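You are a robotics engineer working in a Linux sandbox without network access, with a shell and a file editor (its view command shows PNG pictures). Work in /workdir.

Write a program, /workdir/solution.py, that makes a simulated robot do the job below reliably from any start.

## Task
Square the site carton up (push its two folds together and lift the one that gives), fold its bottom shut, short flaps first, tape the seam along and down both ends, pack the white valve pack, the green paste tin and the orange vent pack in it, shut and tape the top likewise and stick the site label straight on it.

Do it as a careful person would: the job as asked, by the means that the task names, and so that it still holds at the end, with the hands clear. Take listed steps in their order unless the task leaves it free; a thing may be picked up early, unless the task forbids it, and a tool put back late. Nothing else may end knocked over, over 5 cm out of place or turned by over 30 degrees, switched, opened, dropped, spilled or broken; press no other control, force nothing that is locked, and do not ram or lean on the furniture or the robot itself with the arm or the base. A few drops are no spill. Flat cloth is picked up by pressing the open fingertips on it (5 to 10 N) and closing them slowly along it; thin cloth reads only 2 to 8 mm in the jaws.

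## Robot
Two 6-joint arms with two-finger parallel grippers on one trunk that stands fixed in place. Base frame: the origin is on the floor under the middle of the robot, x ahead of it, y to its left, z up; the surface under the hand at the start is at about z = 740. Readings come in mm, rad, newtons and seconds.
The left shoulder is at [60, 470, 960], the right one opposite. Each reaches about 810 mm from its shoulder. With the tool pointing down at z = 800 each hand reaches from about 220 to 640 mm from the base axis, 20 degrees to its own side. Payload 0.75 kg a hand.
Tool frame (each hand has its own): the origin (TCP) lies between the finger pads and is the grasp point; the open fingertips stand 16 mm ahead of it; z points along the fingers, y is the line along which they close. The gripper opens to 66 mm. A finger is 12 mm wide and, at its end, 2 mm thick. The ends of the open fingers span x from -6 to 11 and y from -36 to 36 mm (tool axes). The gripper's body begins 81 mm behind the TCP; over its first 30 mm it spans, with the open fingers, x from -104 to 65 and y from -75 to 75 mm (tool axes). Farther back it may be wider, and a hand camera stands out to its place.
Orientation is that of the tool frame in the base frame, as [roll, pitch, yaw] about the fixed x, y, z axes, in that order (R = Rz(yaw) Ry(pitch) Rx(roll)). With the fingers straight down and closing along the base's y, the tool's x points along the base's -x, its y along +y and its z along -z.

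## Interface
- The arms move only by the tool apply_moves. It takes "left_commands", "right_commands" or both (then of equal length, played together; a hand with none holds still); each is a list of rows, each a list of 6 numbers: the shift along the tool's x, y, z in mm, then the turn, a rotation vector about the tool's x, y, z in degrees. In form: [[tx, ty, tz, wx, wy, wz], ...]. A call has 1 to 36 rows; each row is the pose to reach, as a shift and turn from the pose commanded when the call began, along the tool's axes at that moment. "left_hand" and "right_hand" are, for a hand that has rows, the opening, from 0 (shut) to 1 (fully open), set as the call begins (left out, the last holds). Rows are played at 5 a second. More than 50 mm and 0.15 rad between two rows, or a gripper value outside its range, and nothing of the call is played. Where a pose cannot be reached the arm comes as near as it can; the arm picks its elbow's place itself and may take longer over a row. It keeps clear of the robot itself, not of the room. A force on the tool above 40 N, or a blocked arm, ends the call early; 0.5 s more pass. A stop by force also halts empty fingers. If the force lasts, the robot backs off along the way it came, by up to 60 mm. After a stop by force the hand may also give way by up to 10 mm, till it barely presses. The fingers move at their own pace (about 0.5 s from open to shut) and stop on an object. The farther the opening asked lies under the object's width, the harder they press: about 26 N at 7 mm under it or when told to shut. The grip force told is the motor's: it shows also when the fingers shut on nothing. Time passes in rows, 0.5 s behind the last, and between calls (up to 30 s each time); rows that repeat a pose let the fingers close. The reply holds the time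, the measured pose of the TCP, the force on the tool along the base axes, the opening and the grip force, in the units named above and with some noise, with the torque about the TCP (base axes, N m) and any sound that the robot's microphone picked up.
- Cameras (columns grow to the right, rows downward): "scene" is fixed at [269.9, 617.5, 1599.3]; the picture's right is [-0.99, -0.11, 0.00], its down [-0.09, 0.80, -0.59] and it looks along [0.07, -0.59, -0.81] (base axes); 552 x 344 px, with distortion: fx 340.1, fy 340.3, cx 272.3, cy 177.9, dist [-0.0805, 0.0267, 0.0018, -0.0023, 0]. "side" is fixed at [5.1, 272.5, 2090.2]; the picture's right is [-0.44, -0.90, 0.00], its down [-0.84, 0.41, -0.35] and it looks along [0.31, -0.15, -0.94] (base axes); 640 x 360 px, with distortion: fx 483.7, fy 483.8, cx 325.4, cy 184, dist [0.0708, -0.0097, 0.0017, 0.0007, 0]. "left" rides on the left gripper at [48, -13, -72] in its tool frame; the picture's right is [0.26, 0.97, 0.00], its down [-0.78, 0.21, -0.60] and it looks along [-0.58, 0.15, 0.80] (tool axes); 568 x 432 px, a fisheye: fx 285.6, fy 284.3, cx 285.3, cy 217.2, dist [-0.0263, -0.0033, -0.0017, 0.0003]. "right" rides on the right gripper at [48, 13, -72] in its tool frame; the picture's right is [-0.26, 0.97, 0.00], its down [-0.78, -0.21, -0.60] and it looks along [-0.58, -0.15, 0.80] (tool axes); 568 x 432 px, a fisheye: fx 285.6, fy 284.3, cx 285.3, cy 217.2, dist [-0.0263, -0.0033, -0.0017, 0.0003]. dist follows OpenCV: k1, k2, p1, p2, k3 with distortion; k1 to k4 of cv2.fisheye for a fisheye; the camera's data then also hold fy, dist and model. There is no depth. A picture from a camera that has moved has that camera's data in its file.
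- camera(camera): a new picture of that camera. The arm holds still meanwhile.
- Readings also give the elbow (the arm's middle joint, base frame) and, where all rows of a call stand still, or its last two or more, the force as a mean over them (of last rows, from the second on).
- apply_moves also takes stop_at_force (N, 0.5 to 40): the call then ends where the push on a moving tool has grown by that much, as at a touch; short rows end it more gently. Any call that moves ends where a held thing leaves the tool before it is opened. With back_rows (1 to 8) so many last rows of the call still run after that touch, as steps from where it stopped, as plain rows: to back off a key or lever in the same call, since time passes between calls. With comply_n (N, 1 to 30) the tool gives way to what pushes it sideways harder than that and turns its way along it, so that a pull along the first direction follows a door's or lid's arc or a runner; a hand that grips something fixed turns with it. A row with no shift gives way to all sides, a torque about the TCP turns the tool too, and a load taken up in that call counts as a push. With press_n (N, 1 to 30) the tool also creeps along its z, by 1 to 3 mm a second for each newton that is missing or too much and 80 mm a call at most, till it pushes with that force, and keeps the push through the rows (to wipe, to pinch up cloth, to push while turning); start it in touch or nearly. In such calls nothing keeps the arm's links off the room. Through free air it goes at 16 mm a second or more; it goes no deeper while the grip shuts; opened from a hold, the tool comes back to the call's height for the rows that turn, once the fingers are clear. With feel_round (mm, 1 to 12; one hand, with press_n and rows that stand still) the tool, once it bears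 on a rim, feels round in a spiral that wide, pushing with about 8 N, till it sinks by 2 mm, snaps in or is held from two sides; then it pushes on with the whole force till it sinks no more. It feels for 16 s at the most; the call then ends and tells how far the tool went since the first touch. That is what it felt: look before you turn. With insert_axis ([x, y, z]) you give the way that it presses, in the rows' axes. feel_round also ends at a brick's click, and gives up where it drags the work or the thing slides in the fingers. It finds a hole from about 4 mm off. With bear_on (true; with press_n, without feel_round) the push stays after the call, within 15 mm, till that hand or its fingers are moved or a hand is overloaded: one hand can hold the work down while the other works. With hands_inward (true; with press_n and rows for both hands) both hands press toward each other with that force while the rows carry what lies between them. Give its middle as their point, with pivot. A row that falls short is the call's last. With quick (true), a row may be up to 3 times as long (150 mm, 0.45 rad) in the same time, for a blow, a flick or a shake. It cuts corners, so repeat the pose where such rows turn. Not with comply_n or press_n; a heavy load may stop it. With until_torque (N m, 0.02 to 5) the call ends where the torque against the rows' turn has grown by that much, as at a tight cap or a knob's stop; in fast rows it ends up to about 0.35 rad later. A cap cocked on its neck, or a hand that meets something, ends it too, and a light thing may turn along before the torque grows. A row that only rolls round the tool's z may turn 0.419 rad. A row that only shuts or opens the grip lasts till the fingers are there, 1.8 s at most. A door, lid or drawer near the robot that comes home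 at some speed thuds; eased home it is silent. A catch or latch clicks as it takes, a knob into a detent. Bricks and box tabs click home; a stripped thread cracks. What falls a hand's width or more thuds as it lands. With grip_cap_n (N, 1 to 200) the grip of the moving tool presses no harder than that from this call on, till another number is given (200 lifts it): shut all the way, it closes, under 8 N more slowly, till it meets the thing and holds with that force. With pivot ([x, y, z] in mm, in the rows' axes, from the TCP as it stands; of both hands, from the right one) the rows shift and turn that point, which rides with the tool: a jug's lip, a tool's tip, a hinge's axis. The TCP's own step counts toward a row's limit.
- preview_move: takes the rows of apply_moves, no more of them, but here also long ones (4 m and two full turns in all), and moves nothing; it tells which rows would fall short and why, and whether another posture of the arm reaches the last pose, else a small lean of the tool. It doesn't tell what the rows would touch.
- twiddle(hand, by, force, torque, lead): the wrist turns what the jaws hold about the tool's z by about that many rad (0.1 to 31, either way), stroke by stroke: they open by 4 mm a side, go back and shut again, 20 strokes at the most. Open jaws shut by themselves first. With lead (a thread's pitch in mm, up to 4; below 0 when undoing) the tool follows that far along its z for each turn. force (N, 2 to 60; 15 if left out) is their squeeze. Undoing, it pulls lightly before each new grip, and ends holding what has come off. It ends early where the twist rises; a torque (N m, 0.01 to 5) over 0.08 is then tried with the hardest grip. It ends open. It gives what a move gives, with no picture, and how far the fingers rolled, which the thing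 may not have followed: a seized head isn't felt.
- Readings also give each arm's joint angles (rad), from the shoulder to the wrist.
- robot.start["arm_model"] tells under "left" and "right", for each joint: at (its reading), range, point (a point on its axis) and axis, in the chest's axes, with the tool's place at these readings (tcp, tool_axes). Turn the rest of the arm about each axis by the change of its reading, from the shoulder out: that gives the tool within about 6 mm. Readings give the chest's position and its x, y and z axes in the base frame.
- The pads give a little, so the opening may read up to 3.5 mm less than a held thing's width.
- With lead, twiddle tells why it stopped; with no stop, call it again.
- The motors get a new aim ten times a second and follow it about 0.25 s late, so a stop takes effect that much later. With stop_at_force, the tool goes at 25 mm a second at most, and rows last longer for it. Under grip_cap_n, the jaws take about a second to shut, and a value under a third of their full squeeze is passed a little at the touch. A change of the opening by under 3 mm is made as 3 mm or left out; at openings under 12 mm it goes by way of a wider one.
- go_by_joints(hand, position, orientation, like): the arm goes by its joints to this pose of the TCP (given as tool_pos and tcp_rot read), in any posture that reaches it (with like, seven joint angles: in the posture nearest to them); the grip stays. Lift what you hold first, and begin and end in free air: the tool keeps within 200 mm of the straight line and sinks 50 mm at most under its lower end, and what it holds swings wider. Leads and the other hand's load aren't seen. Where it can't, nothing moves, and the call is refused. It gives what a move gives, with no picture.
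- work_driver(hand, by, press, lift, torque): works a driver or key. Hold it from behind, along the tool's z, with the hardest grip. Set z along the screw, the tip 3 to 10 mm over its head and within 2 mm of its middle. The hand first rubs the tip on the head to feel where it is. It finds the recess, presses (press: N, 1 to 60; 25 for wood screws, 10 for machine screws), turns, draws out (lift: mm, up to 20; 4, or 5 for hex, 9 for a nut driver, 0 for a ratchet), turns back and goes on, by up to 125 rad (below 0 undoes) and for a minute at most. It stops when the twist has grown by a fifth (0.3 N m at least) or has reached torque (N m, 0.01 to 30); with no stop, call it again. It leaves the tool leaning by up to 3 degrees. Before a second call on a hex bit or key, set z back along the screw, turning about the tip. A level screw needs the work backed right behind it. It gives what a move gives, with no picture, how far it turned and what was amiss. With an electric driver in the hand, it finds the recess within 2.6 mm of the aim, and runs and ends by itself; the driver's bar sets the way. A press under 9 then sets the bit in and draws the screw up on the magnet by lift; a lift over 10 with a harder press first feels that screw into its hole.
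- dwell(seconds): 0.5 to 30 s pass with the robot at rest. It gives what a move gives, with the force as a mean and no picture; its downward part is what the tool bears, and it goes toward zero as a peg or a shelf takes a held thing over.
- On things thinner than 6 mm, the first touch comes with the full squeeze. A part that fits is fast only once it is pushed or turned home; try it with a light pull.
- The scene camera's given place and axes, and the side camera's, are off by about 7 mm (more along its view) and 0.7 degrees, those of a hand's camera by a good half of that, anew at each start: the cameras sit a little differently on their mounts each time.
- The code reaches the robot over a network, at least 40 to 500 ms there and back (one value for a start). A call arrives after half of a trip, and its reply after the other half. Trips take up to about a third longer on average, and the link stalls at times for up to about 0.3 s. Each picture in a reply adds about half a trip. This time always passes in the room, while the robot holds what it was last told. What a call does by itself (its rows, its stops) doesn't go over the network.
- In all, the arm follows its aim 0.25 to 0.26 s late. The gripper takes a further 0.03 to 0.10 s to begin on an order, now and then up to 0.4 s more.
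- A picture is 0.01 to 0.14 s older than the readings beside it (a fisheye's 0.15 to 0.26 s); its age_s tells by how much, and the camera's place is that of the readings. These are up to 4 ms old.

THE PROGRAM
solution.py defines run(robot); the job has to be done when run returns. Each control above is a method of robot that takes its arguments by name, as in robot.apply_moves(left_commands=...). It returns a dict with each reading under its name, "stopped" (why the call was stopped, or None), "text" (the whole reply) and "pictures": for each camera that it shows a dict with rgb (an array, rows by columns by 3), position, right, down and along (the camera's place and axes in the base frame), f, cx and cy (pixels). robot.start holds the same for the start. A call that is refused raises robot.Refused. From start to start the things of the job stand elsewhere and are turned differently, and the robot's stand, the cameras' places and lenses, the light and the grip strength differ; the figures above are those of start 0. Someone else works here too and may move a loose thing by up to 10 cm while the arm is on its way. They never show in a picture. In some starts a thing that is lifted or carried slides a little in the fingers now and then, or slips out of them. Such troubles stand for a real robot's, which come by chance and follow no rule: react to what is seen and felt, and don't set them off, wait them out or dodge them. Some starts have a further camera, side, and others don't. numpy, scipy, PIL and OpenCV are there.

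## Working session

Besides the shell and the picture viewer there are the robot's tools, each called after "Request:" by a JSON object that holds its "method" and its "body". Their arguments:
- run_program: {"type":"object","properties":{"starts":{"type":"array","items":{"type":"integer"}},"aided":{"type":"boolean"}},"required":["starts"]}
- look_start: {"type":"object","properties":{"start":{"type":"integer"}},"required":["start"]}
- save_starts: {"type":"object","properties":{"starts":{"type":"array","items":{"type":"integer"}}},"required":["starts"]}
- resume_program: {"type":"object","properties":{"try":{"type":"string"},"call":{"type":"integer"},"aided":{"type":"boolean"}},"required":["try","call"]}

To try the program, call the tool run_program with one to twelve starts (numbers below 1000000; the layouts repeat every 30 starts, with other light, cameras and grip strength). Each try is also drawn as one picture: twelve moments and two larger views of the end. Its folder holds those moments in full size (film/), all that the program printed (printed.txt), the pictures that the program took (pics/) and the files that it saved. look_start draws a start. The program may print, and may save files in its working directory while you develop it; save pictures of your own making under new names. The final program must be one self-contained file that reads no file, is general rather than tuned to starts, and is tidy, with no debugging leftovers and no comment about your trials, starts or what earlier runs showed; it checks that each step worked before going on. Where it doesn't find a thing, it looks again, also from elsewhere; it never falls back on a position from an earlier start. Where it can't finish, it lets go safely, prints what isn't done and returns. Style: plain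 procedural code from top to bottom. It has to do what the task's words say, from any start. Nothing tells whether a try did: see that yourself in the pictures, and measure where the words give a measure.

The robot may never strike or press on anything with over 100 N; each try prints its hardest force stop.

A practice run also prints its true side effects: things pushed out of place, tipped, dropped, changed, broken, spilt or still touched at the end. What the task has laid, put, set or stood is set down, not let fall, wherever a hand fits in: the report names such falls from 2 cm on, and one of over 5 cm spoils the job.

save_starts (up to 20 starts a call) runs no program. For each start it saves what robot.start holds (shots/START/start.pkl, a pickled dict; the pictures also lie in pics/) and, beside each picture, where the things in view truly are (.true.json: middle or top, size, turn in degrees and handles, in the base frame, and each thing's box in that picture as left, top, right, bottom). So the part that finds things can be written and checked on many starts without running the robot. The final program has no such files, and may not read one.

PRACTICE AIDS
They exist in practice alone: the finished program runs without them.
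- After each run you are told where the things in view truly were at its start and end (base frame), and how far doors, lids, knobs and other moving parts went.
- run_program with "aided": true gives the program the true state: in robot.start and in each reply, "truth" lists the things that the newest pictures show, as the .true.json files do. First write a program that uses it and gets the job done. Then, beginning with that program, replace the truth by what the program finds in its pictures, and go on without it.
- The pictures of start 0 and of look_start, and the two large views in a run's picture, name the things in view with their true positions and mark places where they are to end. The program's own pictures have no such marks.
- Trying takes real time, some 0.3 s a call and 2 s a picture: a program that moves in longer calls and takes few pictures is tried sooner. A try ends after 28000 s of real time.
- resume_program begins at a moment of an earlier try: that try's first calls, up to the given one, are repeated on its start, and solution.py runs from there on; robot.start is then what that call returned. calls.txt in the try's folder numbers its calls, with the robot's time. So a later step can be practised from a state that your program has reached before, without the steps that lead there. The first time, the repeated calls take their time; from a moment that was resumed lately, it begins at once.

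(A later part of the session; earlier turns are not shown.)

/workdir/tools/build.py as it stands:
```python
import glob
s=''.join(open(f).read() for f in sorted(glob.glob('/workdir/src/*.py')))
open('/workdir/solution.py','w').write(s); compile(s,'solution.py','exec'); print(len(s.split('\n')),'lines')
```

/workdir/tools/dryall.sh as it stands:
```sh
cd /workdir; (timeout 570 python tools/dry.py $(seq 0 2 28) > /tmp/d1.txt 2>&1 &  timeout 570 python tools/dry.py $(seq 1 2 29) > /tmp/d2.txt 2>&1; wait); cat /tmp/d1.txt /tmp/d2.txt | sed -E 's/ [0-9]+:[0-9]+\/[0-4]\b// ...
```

```bash
cd /workdir && cat src/e_things.py; cat dev.py
```

```text
# ---------------------------------------------------------------- finding the things

# Each thing's parts (size, colour, middle, corners), in a frame that lies on the bench under it.
THINGS = {
    "flat carton": [((372, 254, 9), "card", (0, 0, 4.5), 4)],
    "feeder": [((114, 76, 1), "white", (0, 0, 75.2), 4), ((110, 120, 74), "slate", (32, 0, 37), 4)],
    "tape gun": [((133, 21, 30), "blue", (-87, -18, 29), 4), ((74, 74, 1), "blue", (34, 8, 53.5), 20),
                 ((110, 110, 48), "tape", (34, 8, 29), 24), ((25, 25, 50), "dark", (141, -50, 29), 12)],
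    "leaflet": [((50, 420, 1), "white", (25, 0, 0), 4)],
    "valve pack": [((95, 48, 38), "pale", (0, 0, 19), 4)],
    "paste tin": [((53, 53, 36), "green", (0, 0, 18), 16)],
    "vent pack": [((60, 42, 32), "orange", (0, 0, 16), 4), ((60, 13, 0.4), "pale", (0, 0, 32.2), 4)],
}
# How the gun may lie once it has fallen: on its proper face, on the other one, or on either edge.
GUN_LIES = [pose(height * Z, turn(pitch * Y) @ turn(roll * X))
            for height, pitch, roll in ((0, 0, 0), (51, -1, 176), (49, -22, -90), (46, -7, 90))]
# The goods on their sides or ends.
TIPPED = {
    "valve pack": [[((95, 38, 48), "pale", (0, 0, 24), 4)]],
    "paste tin": [[((50, 36, 46), "green", (0, 0, 23), 4)]],
    "vent pack": [[((60, 32, 42), "orange", (0, 0, 21), 4)], [((42, 32, 60), "orange", (0, 0, 30), 4)]],
}
GOODS = ("valve pack", "paste tin", "vent pack")


def shape(name, T):
    if name == "leaflet":
        return [part(T @ spun(-61.3 * Y), (309, 420, 1), "white", (154.5, 0, 0))]
    return [part(T, *piece) for piece in S["parts"][name]]


def is_round(name):
    return S["parts"][name][0][3] > 4


def stains(views, points, colour, screens=()):
    """How much of a colour the pictures show at an array of points, as far as some blocks do not hide them."""
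    total = weight = np.zeros(points.shape[:2])
    for view in views:
        both, inside = sampled(view, points, np.dstack([tones(view), uncovered(view)]))
        burnt = np.clip((sampled(view, points)[0][..., 0] - 225.0) / 30, 0, 1)  # near full scale, warm colours come out weak
        both[..., 0] += burnt * np.maximum(both[..., 0], 0)
        for screen in screens:
            inside &= first_hits(view["place"][:3, 3], points.reshape(-1, 3), [screen]).reshape(inside.shape) > 1
        way = points - view["place"][:3, 3]
        share = inside * (both[..., 3] > 0.9) * (view["f"] * way[..., 2] / (way ** 2).sum(2)) ** 2
        total, weight = total + share * likeness(both[..., :3], colour), weight + share
    return (total / (weight + 1e-9)).astype(np.float32)


def spot(pieces, views, middle, span, yaws, allowed=lambda points: True, places=3, screens=()):
    """The likeliest places (x, y, yaw) for a thing, by the colours of its parts' tops."""
    corner, count = np.asarray(middle[:2]) - span, (np.full(2, 2) * span / 4).astype(int)
    rim = int(max(np.hypot(*size[:2]) / 2 + np.hypot(*centre[:2]) for size, _, centre, _ in pieces) / 4) + 5
    scores = np.zeros((len(pieces), len(yaws), count[1], count[0]))
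    for piece_scores, (size, colour, centre, corners) in zip(scores, pieces):
        top = BENCH + centre[2] + size[2] / 2
        points = grid([*(corner - 4 * rim), top], 4 * X, 4 * Y, *(count + 2 * rim))
        found = stains(views, points, colour, screens) * allowed(points)
        for score, yaw in zip(piece_scores, yaws):
            T, ring, _, _ = part(placed(0, 0, yaw), size, colour, centre, corners)
            inside = np.zeros((2 * rim + 1, 2 * rim + 1), np.float32)
            polygon = 4 * at(T, np.c_[ring, 0 * ring[:, 0]])[:, :2] + 16 * rim
            cv2.fillConvexPoly(inside, polygon.astype(np.int32), 1, shift=4)
            around = cv2.dilate(inside, np.ones((9, 9))) - inside
            score += cv2.matchTemplate(found, inside / inside.sum() - around / around.sum(), cv2.TM_CCORR)
    points = grid([*corner, BENCH], 4 * X, 4 * Y, *count)
    scores = np.minimum(scores.mean(0), 3 * scores[0]) * allowed(points)
    best = []
    for _ in range(places):
        k, row, column = np.unravel_index(scores.argmax(), scores.shape)
        best.append((scores.max(), [*points[row, column, :2], yaws[k]]))
        scores *= np.linalg.norm(points - points[row, column], axis=2) > 30
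    return best


def note(name, T):
    """Remember where a thing is, also as something to keep clear of."""
    S["at"][name] = T
    S["room"][name] = as_blocks(shape(name, T))
    if name == "tape gun":
        S["room"][name].append(block(T, [90, 56, 58], [108, -34, 29]))
    if name == "feeder":
        S["room"][name] = [block(T, [116, 78, 36], [0, 0, 58]), block(T, [118, 120, 74], [26, 0, 37])]


def boxed(pieces, lie):
    """The parts of a thing that lies turned over, as upright ones of the same extent."""
    return [(np.sqrt(lie[:3, :3] ** 2 @ np.square(size)), colour, at(lie, centre), corners if abs(lie[2, 2]) > 0.9 else 4)
            for size, colour, centre, corners in pieces if lie[2, 2] > 0.9 or min(size[:1] + size[2:]) > 25]


def find(name, views, near=None, within=150):
    """Look for a thing in some pictures, near a place or all over the bench. True if it was found."""
    def allowed(points):
        free = points[..., 0] > S["edge"] - 10
        for other_name, T in S["at"].items():
            if other_name == "leaflet" != name:
                free &= (np.abs(at(inv(T), points) - 250 * X)[..., :2] > [255, 225]).any(2)
            elif other_name != name and other_name in S["room"]:
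                for size, _, centre, _ in S["parts"][other_name]:
                    free &= (np.abs(at(inv(T), points) - centre)[..., :2] > np.array(size[:2]) / 2).any(2)
        return free & (points[..., 1] < S["left edge"])

    middle, span = ((570, -100), np.array([380, 700])) if near is None else (near[:3, 3], np.full(2, within))
    yaws = {"flat carton": range(-180, 0, 4), "leaflet": range(-40, 41, 4), "feeder": range(-72, 73, 6),
            "tape gun": range(-180, 180, 6)}.get(name, range(-90, 90, 10))
    manners, tries = [(S["parts"][name], np.eye(4))], []
    favour = 0.15 if name == "vent pack" else 0.05  # for standing as it should; the vent pack's stripe lowers its score
    if name in S["fallen"] or (name in GOODS and S["mishaps"]):
        manners = product([THINGS[name], *TIPPED.get(name, [])], GUN_LIES if name == "tape gun" else [np.eye(4)])
    for k, (parts, lie) in enumerate(manners):
        S["parts"][name] = parts
        for score, guess in spot(boxed(parts, lie), views, middle, span, [0] if is_round(name) else list(yaws), allowed,
                                 5 if near is None else 3, S["room"].get("feeder", []) if name in GOODS else []):
            close = [view for view in views if in_picture(view, project(view, [*guess[:2], BENCH + 30]), -60)]
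            close.sort(key=lambda view: np.linalg.norm(view["place"][:3, 3] - [*guess[:2], BENCH]))
            numbers, share, _ = fit(lambda p: shape(name, placed(*p) @ lie), guess, [20, 20, 0.01 if is_round(name) else 10],
                                    close[:6], [name], 30 if name == "leaflet" else 14)
            tries.append((score + share + favour * (k == 0), score, share, placed(*numbers) @ lie, parts))
    _, score, share, T, S["parts"][name] = max(tries, key=lambda t: t[0])
    if score < 0.15 or share < 0.25:
        return False
    note(name, T)
    return True


def bench_edge(views, corner, outward, along, steps, length):
    """How far outward from a corner of the searched strip the bench ends: where it gets darker and colder."""
    points = grid([*corner, BENCH], 3 * outward, 8 * along, steps, length // 8)
    drops = []
    for view in views:
        both, inside = sampled(view, points, np.dstack([tones(view), uncovered(view)]))
        level, shown = both[..., :3] @ [3, 0, 1], inside & (both[..., 3] > 0.9) & (likeness(both[..., :3], "card") < 0.5)
        drops.append(np.ma.masked_array(np.clip(level[:, :-3] - level[:, 3:], -0.4, 0.4), ~(shown[:, :-3] & shown[:, 3:])))
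    drops = np.ma.concatenate(drops)
    return 3 * (np.argmax(drops.sum(0).filled(0) / (drops.count(0) + 40)) + 1.5)


def take_stock():
    """Survey the bench and find its edges and all things on it."""
    for _ in range(2):
        views = survey()
        balance(views)
        S["edge"] = 420 - bench_edge(views, (420, -550), -X, Y, 85, 900)
        S["left edge"] = 280 + bench_edge(views, (S["edge"] + 20, 280), Y, X, 130, 400)
        furnish(S["edge"])
        missing = [name for name in THINGS if not find(name, views)]
        if not missing:
            S["gun home"] = S["gun rest"] = S["at"]["tape gun"]
            return
    raise Trouble("not found on the bench: " + ", ".join(missing))
"""development harness: loads src/*.py into one namespace, logs calls, saves checkpoints for resume"""
import glob, pickle, os, json, sys, time, traceback
for _f in sorted(glob.glob('/workdir/src/*.py')):
    exec(compile(open(_f).read(), _f, 'exec'), globals())
np.set_printoptions(precision=1, suppress=True, linewidth=200)
NM={'flat carton':'site carton','feeder':'site label','tape gun':'blue tape gun','leaflet':'carton leaflet','valve pack':'white valve pack','paste tin':'green paste tin','vent pack':'orange vent pack'}
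LOG=[None]
def log(*a):
    s=' '.join(f'{x:.1f}' if isinstance(x,float) else str(x) for x in a)
    if LOG[0]: LOG[0].write(f"{S['robot'].n:4d} {s}\n"); LOG[0].flush()
    else: print(s)
SKIP=('play','follow','swing','g','bear','set_grip','where','<lambda>','<listcomp>','go','run','settle','look','<module>','wrapped')
def where():
    return '/'.join([f.name for f in traceback.extract_stack() if f.name not in SKIP and '/workdir/src' in f.filename][-2:])
class Counted:
    def __init__(s, robot, n=0): s.r = robot; s.n = n; s.start = robot.start; s.Refused = robot.Refused; s.truth = {}; s.note(robot.start); s.fresh=[]
    def note(s, r):
        for t in r.get('truth') or []: s.truth[t['name']] = dict(t, call=s.n)
    def __getattr__(s, k):
        f = getattr(s.r, k)
        def g(**kw):
            s.n += 1; os.makedirs('replies',exist_ok=True)
            if s.n<=REPLAY[1]:
                src=os.path.realpath(f'/workdir/runs/{REPLAY[0]}/replies/{s.n}.pkl'); kind,r=pickle.load(open(src,'rb')); os.symlink(src,f'replies/{s.n}.pkl')
                assert kind==k,f'replay differs at {s.n}: {kind} was recorded, {k} is asked'
            else:
                r = f(**kw); r={a:b for a,b in r.items() if a!='pictures' or k=='camera'}; pickle.dump((k,r),open(f'replies/{s.n}.pkl','wb'))
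            s.note(r); s.fresh = r.get('truth') or s.fresh
            if r.get('stopped'): log('  [stopped:', r['stopped'][:90], where(), ']')
            extra = [l[:150] for l in r.get('text', '').split('\n') if l and not l.startswith(('clock', 'left_', 'right_', 'chest', 'taken', 'left joints', 'right joints','stop','heard: rip'))]
            if extra: log('  [', extra, where(), ']')
            fr=[x for x in traceback.extract_stack() if '/workdir/src' in x.filename and x.name not in SKIP]
            t=f"{s.n} {k[:6]} {fr[-1].name if fr else ''}:{fr[-1].lineno if fr else ''} "+(kw.get('camera') or '')
            for h in SIDE:
                if h+'_commands' in kw: t+=f" {h[0].upper()}{len(kw[h+'_commands'])} {np.array(r[h+'_tool_pos']).round()} F{np.array(r[h+'_force']).round()} w{r[h+'_grip_width']}"
            open('trace.txt','a').write(t+' '+' '.join(l for l in r.get('text','').split('\n') if l.startswith('heard'))+'\n')
            return r
        return g
REPLAY=['',0]
def live(): return S['robot'].n>=REPLAY[1]
def checkpoint(name):
    r = S['robot']; d = {k: v for k, v in S.items() if k != 'robot'}; tr = os.path.basename(os.getcwd())
    pickle.dump((d, r.n, r.truth, tr), open(f'/workdir/state/{name}.pkl', 'wb')); log('CHECKPOINT', name, tr, r.n)
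def offline(name):
    import types
    d, n, truth, tr = pickle.load(open(f'/workdir/state/{name}.pkl', 'rb')); S.update({"parts":dict(THINGS),"fallen":set(),"packed":set(),**d},mishaps=0,doubts=[]); 'gun home' in S and S.setdefault('gun rest',S['at']['tape gun']); S['robot']=types.SimpleNamespace(truth=truth,n=n,tr=tr); return truth
def restore(robot, name):
    truth=offline(name); S['robot'] = Counted(robot, S['robot'].n); S['robot'].truth = {**truth, **S['robot'].truth}
def surveyed(n):
    T=offline(f'cal{n}'); S.update(pickle.load(open(f'/workdir/data/found{n}.pkl','rb')))
    for h in SIDE: carry(h)
    S['gun home']=S['gun rest']=S['at']['tape gun']
    return T
def startno(): return int(os.getcwd().split('start')[-1].split('_')[0])
def tru(name): return S['robot'].truth[name]
def truthpose(T,name):
    t=T.get(NM[name])
    if not t: return None
    G=placed(*t['centre'][:2],t['yaw'])
    return {'flat carton':G@pose(75*X),'feeder':G@spun(90*Z),'leaflet':G@spun(90*Z)@pose(-96*X)}.get(name,G)
def frame_fit():
    """rigid map from the truth's frame to mine, from the things found in the survey"""
    P=[(truthpose(S['robot'].truth,n)[:3,3],S['at'][n][:3,3]) for n in THINGS if n!='leaflet' and NM[n] in S['robot'].truth]
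    a,b=np.array(P).transpose(1,0,2)
    S['frame']=placed(*least_squares(lambda p:(at(placed(*p,0),a)-b)[:,:2].ravel(),np.zeros(3),loss='soft_l1').x,0)
def mine(p): return at(S.get('frame',np.eye(4)),p)
def peek(cams=('scene',)):
    for c in cams: S['robot'].camera(camera=c)
def carton_error(box,age=4):
    """truth minus model: shift, turn, true upper flaps, true shear"""
    T=S['robot'].truth; H={(s,e):hinge(box,s,e)[:3,3] for s in range(4) for e in(1,-1)}; a=[]; b=[]; up=np.full(4,np.nan); low=up.copy()
    for n,t in T.items():
        if n.endswith('flap') and t['call']>=S['robot'].n-age:
            p=mine(t['pivot']); k=min(H,key=lambda k:np.linalg.norm(H[k]-p)); a.append(H[k]); b.append(p); (up if k[1]>0 else low)[k[0]]=t['now']
    if len(a)<3: return None
    a,b=np.array(a),np.array(b); Rm=Rotation.align_vectors(b-b.mean(0),a-a.mean(0))[0].as_matrix()
    d=b.mean(0)+Rm@(box['K'][:3,3]-a.mean(0))-box['K'][:3,3]
    w=[T[k] for k in('site carton left wall','site carton right wall') if k in T]
    return d,angles(Rm),up,low,max(w,key=lambda t:t['call'])['now']-90
def true_K(box):
    e=carton_error(box); return pose(box['K'][:3,3]+e[0],turn(e[1])@box['K'][:3,:3])
def carton_report(box,label=''):
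    e=carton_error(box); K=box['K']
    if e: log(label,'K',K[:3,3].round(),round(yaw_of(K)),'err',e[0],e[1],'upper',box['upper'].round(),'true',e[2].round(),'shear %.0f/%.0f'%(box['shear'],e[4]))
    else: log(label,'K',K[:3,3].round(),round(yaw_of(K)),'upper',box['upper'].round(),'shear %.0f'%box['shear'])
def gun_true():
    t=tru('blue tape gun'); R0=(tool(R)@inv(S['in hand'][2]))[:3,:3]; c=np.array(t['centre']); h=np.array(t['handles'][0])-c
    def res(w):
        M=turn(w)@R0
        return np.r_[(M@[-93,-18,0]-h)/0.5,(np.degrees(np.arccos(np.clip(M[2,2],-1,1)))-t['tilt'])/0.4,wrap(yaw_of(M)-t['yaw'])*np.hypot(*M[:2,0])/0.4,w/50]
    return S['frame']@pose(c,turn(least_squares(res,np.zeros(3)).x)@R0)@pose(-29*Z)
< truncated lines 246-300 >
...y: attempt(STEPS[k][1]) if retry else STEPS[k][1]()
        except Exception as e:
            log('FAILED',repr(e),' < '.join(f'{f.name}:{f.lineno}' for f in traceback.extract_tb(e.__traceback__)[::-1] if f.name!='wrapped')); peek(); return
        if k==0 and S['robot'].truth: frame_fit()
        checkpoint(f'{tag}{n}_{k+1}')
    log('END t=%.0f'%S['reply']['clock'])
def replay_view(tr,n):
    rep=lambda k:pickle.load(open(f'/workdir/runs/{tr}/replies/{k}.pkl','rb'))[1]
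    r=S['robot']; S['robot']=type('R',(),dict(dwell=lambda s,**k:rep(n-1),camera=lambda s,**k:rep(n)))()
    v=look(list(rep(n)['pictures'])[0]); S['robot']=r
    for t in rep(n).get('truth') or []: r.truth[t['name']]=dict(t,call=n)
    return v
def why(hand,poses,skip=(),width=None):
    out=[]
    for T in poses:
        q=inverse(hand,T)
        if q is None: out.append('far'); continue
        b=arm_balls(hand,q,width); d={n:distance(b,bl) for n,bl in S['room'].items() if n not in skip}
        j=np.argmin(np.minimum(q-LOW,HIGH-q)); d[f'ease(q{j+1},q3={np.degrees(q[2]):.0f},q5={np.degrees(q[4]):.0f})']=3*ease(q); n=min(d,key=d.get); out.append(f'{n}:{d[n]:.0f}')
    return ' '.join(out)
def survey_views(n):
    T=offline(f'cal{n}'); V=pickle.load(open(f'/workdir/data/views{n}.pkl','rb')); S['white']={}
    for v in V:
        if 'arms' not in v: v['arms']=np.vstack([arm_balls(h,v['read']+S['offset'][h] if v['name']==h else PARKED,66) for h in SIDE])
    balance(V); return T,V
def draw(view,parts,zoom=1,others=[]):
    im=view['rgb'][:,:,::-1].copy(); im[uncovered(view)==0]//=2; im[uncovered(view)==0,0]+=50; im=cv2.resize(im,None,fx=zoom,fy=zoom,interpolation=cv2.INTER_CUBIC)
    r=rim_profiles(parts,view,others,3,6.)
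    if r:
        for p,f in zip(r['pixels'],r['free']): cv2.circle(im,tuple(int(x) for x in (p+.5)*zoom),1,(0,255,0) if f else (255,0,255),-1)
    return cv2.rotate(im,cv2.ROTATE_180)
def sheet(ims,cols=3,w=480,out='/workdir/view/a.png'):
    sys.path.insert(0, '/workdir/tools'); from mont import mont
    mont(ims, out, cols, w)
def gun_report(tag,hand='right'):
    for cam in (hand,'scene'):
        peek((cam,)); t=S['robot'].truth['blue tape gun']
        if t['call']==S['robot'].n: break
    else: log(tag,'not seen',opening(hand)); return
    T=tool(hand); c=mine(t['centre']); d=c-T[:3,3]; side=unit(np.cross(T[:3,1],Z))
    log(tag,'w',opening(hand),'tcp',T[:3,3].round(),'len %.0f'%np.linalg.norm(d),'swing %.0f'%np.degrees(np.arctan2(d@side,-d[2])),'hand %.0f'%np.degrees(np.arctan2(T[:3,2]@side,-T[2,2])),'aside %.0f'%(d@T[:3,1]),'tilt',t['tilt'],'F',force(hand).round())
```

```bash
cd /workdir && ls runs/113_start140 runs/113_start140/* | head -30; cat runs/113_start140/printed.txt; cat tools/rebuilt.py
```

```text
runs/113_start140/calls.txt
runs/113_start140/film.png
runs/113_start140/printed.txt
runs/113_start140/solution.py

runs/113_start140:
calls.txt
film.png
printed.txt
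solution.py
Mishap: stopped in row 11 (right hand): the held thing left the tool; the commanded pose is now the measured one
Mishap: stopped in row 5 (right hand): the held thing left the tool; the commanded pose is now the measured one
Mishap: the flat carton is no longer where it was
Mishap: the flat carton is no longer where it was
Mishap: the flat carton is no longer where it was
Mishap: the flat carton was not found again
Mishap: the flat carton is no longer where it was
Mishap: the flat carton is no longer where it was
Not done: square the carton up; stand it up; fold its bottom shut; tape the bottom; turn it over; pack the valve pack; pack the paste tin; pack the vent pack; fold its top shut; tape the top; stick the label on; put the tape gun back; clear the hands
"""state of a built-file run, from its survey pictures"""
import sys,os,types; sys.path.insert(0,'/workdir')
import dev; from dev import *
def pic(d,n,width=64.5,other_q=None):
    hand=n.split('_')[1]; v=json.load(open(f'/workdir/runs/{d}/pics/{n}.json')); v['rgb']=cv2.imread(f'/workdir/runs/{d}/pics/{n}.png')[...,::-1].copy(); v['name']=hand
    v['read']=from_motors(hand,told_place(v)@inv(S['told_mount'][hand])); v['place']=place_of(v)
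    v['arms']=arm_balls(hand,v['read']+S['offset'][hand],width,False)
    if other_q is not None: v['arms']=np.vstack([v['arms'],arm_balls(other(hand),other_q,64.5,False)])
    return v
def names(d): return sorted((os.path.basename(p)[:-4] for p in glob.glob(f'/workdir/runs/{d}/pics/*.png') if not os.path.basename(p).startswith('000')),key=lambda n:int(n.split('_')[0]))
def rebuild(d):
    f=f'/workdir/state/rebuilt_{d}.pkl'
    if os.path.exists(f): S.update(pickle.load(open(f,'rb'))); S['robot']=types.SimpleNamespace(truth={},n=0); return
    st=pickle.load(open(f"/workdir/shots/{d.split('start')[1]}/start.pkl",'rb')); begin(types.SimpleNamespace(start=st,truth={},n=0))
    V=[pic(d,n,other_q=PARKED) for n in names(d)[:14]]; print('calibrated',calibrate(V))
    dev.survey=lambda:V; dev.take_stock()
    pickle.dump({k:v for k,v in S.items() if k!='robot'},open(f,'wb'))
```

```bash
cd /workdir && sed -n 88,150p dev.py | cut -c1-260
```

```text
    def res(w):
        M=turn(w)@R0
        return np.r_[(M@[-93,-18,0]-h)/0.5,(np.degrees(np.arccos(np.clip(M[2,2],-1,1)))-t['tilt'])/0.4,wrap(yaw_of(M)-t['yaw'])*np.hypot(*M[:2,0])/0.4,w/50]
    return S['frame']@pose(c,turn(least_squares(res,np.zeros(3)).x)@R0)@pose(-29*Z)
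def wrap_fn(name,after):
    f=globals()[name]
    def wrapped(*a,**k):
        r=f(*a,**k)
        try: after(r,*a,**k)
        except Exception as e: log('   (report failed',name,repr(e)[:80],')')
        return r
    globals()[name]=wrapped
def spy(*names):
    """after each live move made directly by these functions, take a picture and log the truth"""
    def after(r,paths,*a,**k):
        fr=[x for x in traceback.extract_stack() if '/workdir/src' in x.filename and x.name not in SKIP]
        if fr[-1].name not in names: return
        if not live() and pickle.load(open(f"/workdir/runs/{REPLAY[0]}/replies/{S['robot'].n+1}.pkl",'rb'))[0]!='camera': return
        peek(); T=S['robot'].truth; t=T['site carton']; e=carton_error(S['carton'],0) if 'carton' in S and fr[-1].name!='open_fold' else None
        s=f"   {fr[-1].name}:{fr[-1].lineno}"+''.join(f" {h[0].upper()} lag{gap(forward(h,S['aim'][h]),tool(h))[:3]} F{force(h).round()} w{opening(h)}" for h in paths)
        w=max((T[k] for k in('site carton left wall','site carton right wall')),key=lambda t:t['call'])['now']
        if e and fr[-1].name!='fold_over': s+=f" K{e[0].round()}{e[1].round()} up{e[2].round()} sh{e[4]:.0f}"
        else: s+=f" C{t['centre']} y{t['yaw']} t{t['tilt']} wall {w}"
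        if S.get('in hand',(0,0))[1]=='tape gun' and 'carton' in S and T['blue tape gun']['call']==S['robot'].n:
            K=true_K(S['carton']) if e else S['carton']['K']; G=inv(K)@gun_true(); s+=f" roller{at(G,ROLLER)} pitch {np.degrees(np.arctan2(-G[2,0],G[2,1])):.0f} axle{np.degrees(np.arcsin(G[[0,2],2])).round()} {' '.join(x[7:] for x in S['reply']['text'].split(c
        log(s)
    wrap_fn('play',after)
def watch():
    def a_fit(r,box,views,*a,**k):
        S['share']=r[1]; os.path.exists(f"fit{S['robot'].n}.pkl") or pickle.dump((box,[{k:v for k,v in w.items() if k not in('tones','clear')} for w in views],a,k,{k:v for k,v in S.items() if k!='robot'},S['robot'].truth,S['robot'].n),open(f"fit{S['robot'].n}.
    wrap_fn('fit_carton',a_fit)
    wrap_fn('see_carton',lambda r,*a,**k:carton_report(r,f"{where().split('/')[-1]} share {S['share']:.2f}"))
    def a_see(r,name,*a,**k):
        T=S['at'][name]; G=truthpose(S['robot'].truth,name) if S['robot'].fresh else None
        log(where().split('/')[-1],name,r is not False,T[:2,3].round(),round(yaw_of(T)),*(('err',(mine(G[:3,3])-T[:3,3])[:2],float(wrap(yaw_of(S['frame']@G)-yaw_of(T),180))) if G is not None else ()))
    wrap_fn('see',a_see); wrap_fn('still_there',a_see)
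    def a_gun(r,*a):
        G=tool(R)@inv(S['in hand'][2]); log('held gun',r,'off grip',gap(GUN_GRIP,S['in hand'][2]),*(('roller err',at(gun_true(),ROLLER)-at(G,ROLLER)) if S['robot'].fresh else ()))
    wrap_fn('see_held_gun',a_gun)
    def a_best(r,*a,**k):
        if where().endswith('fold_over'): log('fork check',round(r[0]['shear']),'%.2f'%r[1],*(('true',carton_error(r[0])[4]) if carton_error(r[0]) else ()))
    wrap_fn('fit_carton',a_best)
    wrap_fn('plan_stop',lambda r,*a,**k:k and log('stop',r))
    f=globals()['let_go']
    def noted_let_go():
        e=sys.exc_info()[1]; log('   AT',' < '.join(f'{f.name}:{f.lineno}' for f in traceback.extract_tb(e.__traceback__)[::-1] if f.name not in SKIP)); peek(); f()
    globals()['let_go']=noted_let_go
def go(robot,first=0,last=99,tag='s',source=None,before=None,replay=('',0),retry=False):
    """run the steps first..last with a checkpoint after each"""
    REPLAY[:]=replay; n=startno(); LOG[0]=open('log.txt','w'); globals()['print']=log
    if first==0: begin(Counted(robot))
    elif source=='cal':
        surveyed(n); t=S['robot']; S['robot']=Counted(robot,t.n); S['robot'].truth=t.truth; frame_fit()
    else: restore(robot,source or f'{tag}{n}_{first}')
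    watch()
    if before: before()
    for k in range(first,min(last+1,len(STEPS))):
        log('==',k,STEPS[k][0],'t=%.0f'%S['reply']['clock'])
        try: attempt(STEPS[k][1]) if retry else STEPS[k][1]()
        except Exception as e:
            log('FAILED',repr(e),' < '.join(f'{f.name}:{f.lineno}' for f in traceback.extract_tb(e.__traceback__)[::-1] if f.name!='wrapped')); peek(); return
        if k==0 and S['robot'].truth: frame_fit()
        checkpoint(f'{tag}{n}_{k+1}')
```

```bash
cd /workdir && bash tools/dryall.sh | sort -n | cut -c1-200
```

```text
     move_good/travel l:feeder 1; square_up/open_fold r:tape gun 4; turn_over/carry_by_edges r:carton 4
     shove_good/shove l:valve pack -17; ease_off/withdraw l:ease 4; move_good/travel l:feeder 1
     square_up/open_fold r:tape gun 4
     square_up/open_fold r:tape gun 4
     square_up/open_fold r:tape gun 4
     square_up/open_fold r:tape gun 4
     square_up/open_fold r:tape gun 4; move_good/take_good l:feeder -2
     square_up/open_fold r:tape gun 4; turn_over/carry_by_edges r:carton 3
0 pics 98 1:106/10 8:74/7
1 pics 92 1:90/6
2 pics 95 8:87/5
3 pics 97 8:75/6
4 pics 95
5 pics 95 8:72/5
6 pics 90 1:77/7 8:80/5
7 pics 95 8:80/6
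8 pics 98
9 pics 95
10 pics 95 8:86/7
11 pics 95 1:95/5 8:82/6
12 pics 95
13 pics 95
14 pics 92 1:69/6 8:88/5
15 pics 95 8:77/6
16 pics 101 1:123/21
17 pics 103 1:109/7 8:76/6
18 pics 95
19 pics 95
20 pics 98
21 pics 104 1:151/11
22 pics 101 8:87/8
23 pics 95
24 pics 98 8:87/7
25 pics 95
26 pics 92
27 pics 87 8:86/6
28 pics 95 8:79/6
29 pics 94 8:100/6
```

```bash
cd /workdir && python3 tools/build.py && wc -l solution.py && cp solution.py old/solution_118.py && rm -rf old/src_118 && cp -r src old/src_118 && python3 -c "import ast;ast.parse(open('solution.py').read())"
```

```text
2771 lines
2770 solution.py
```

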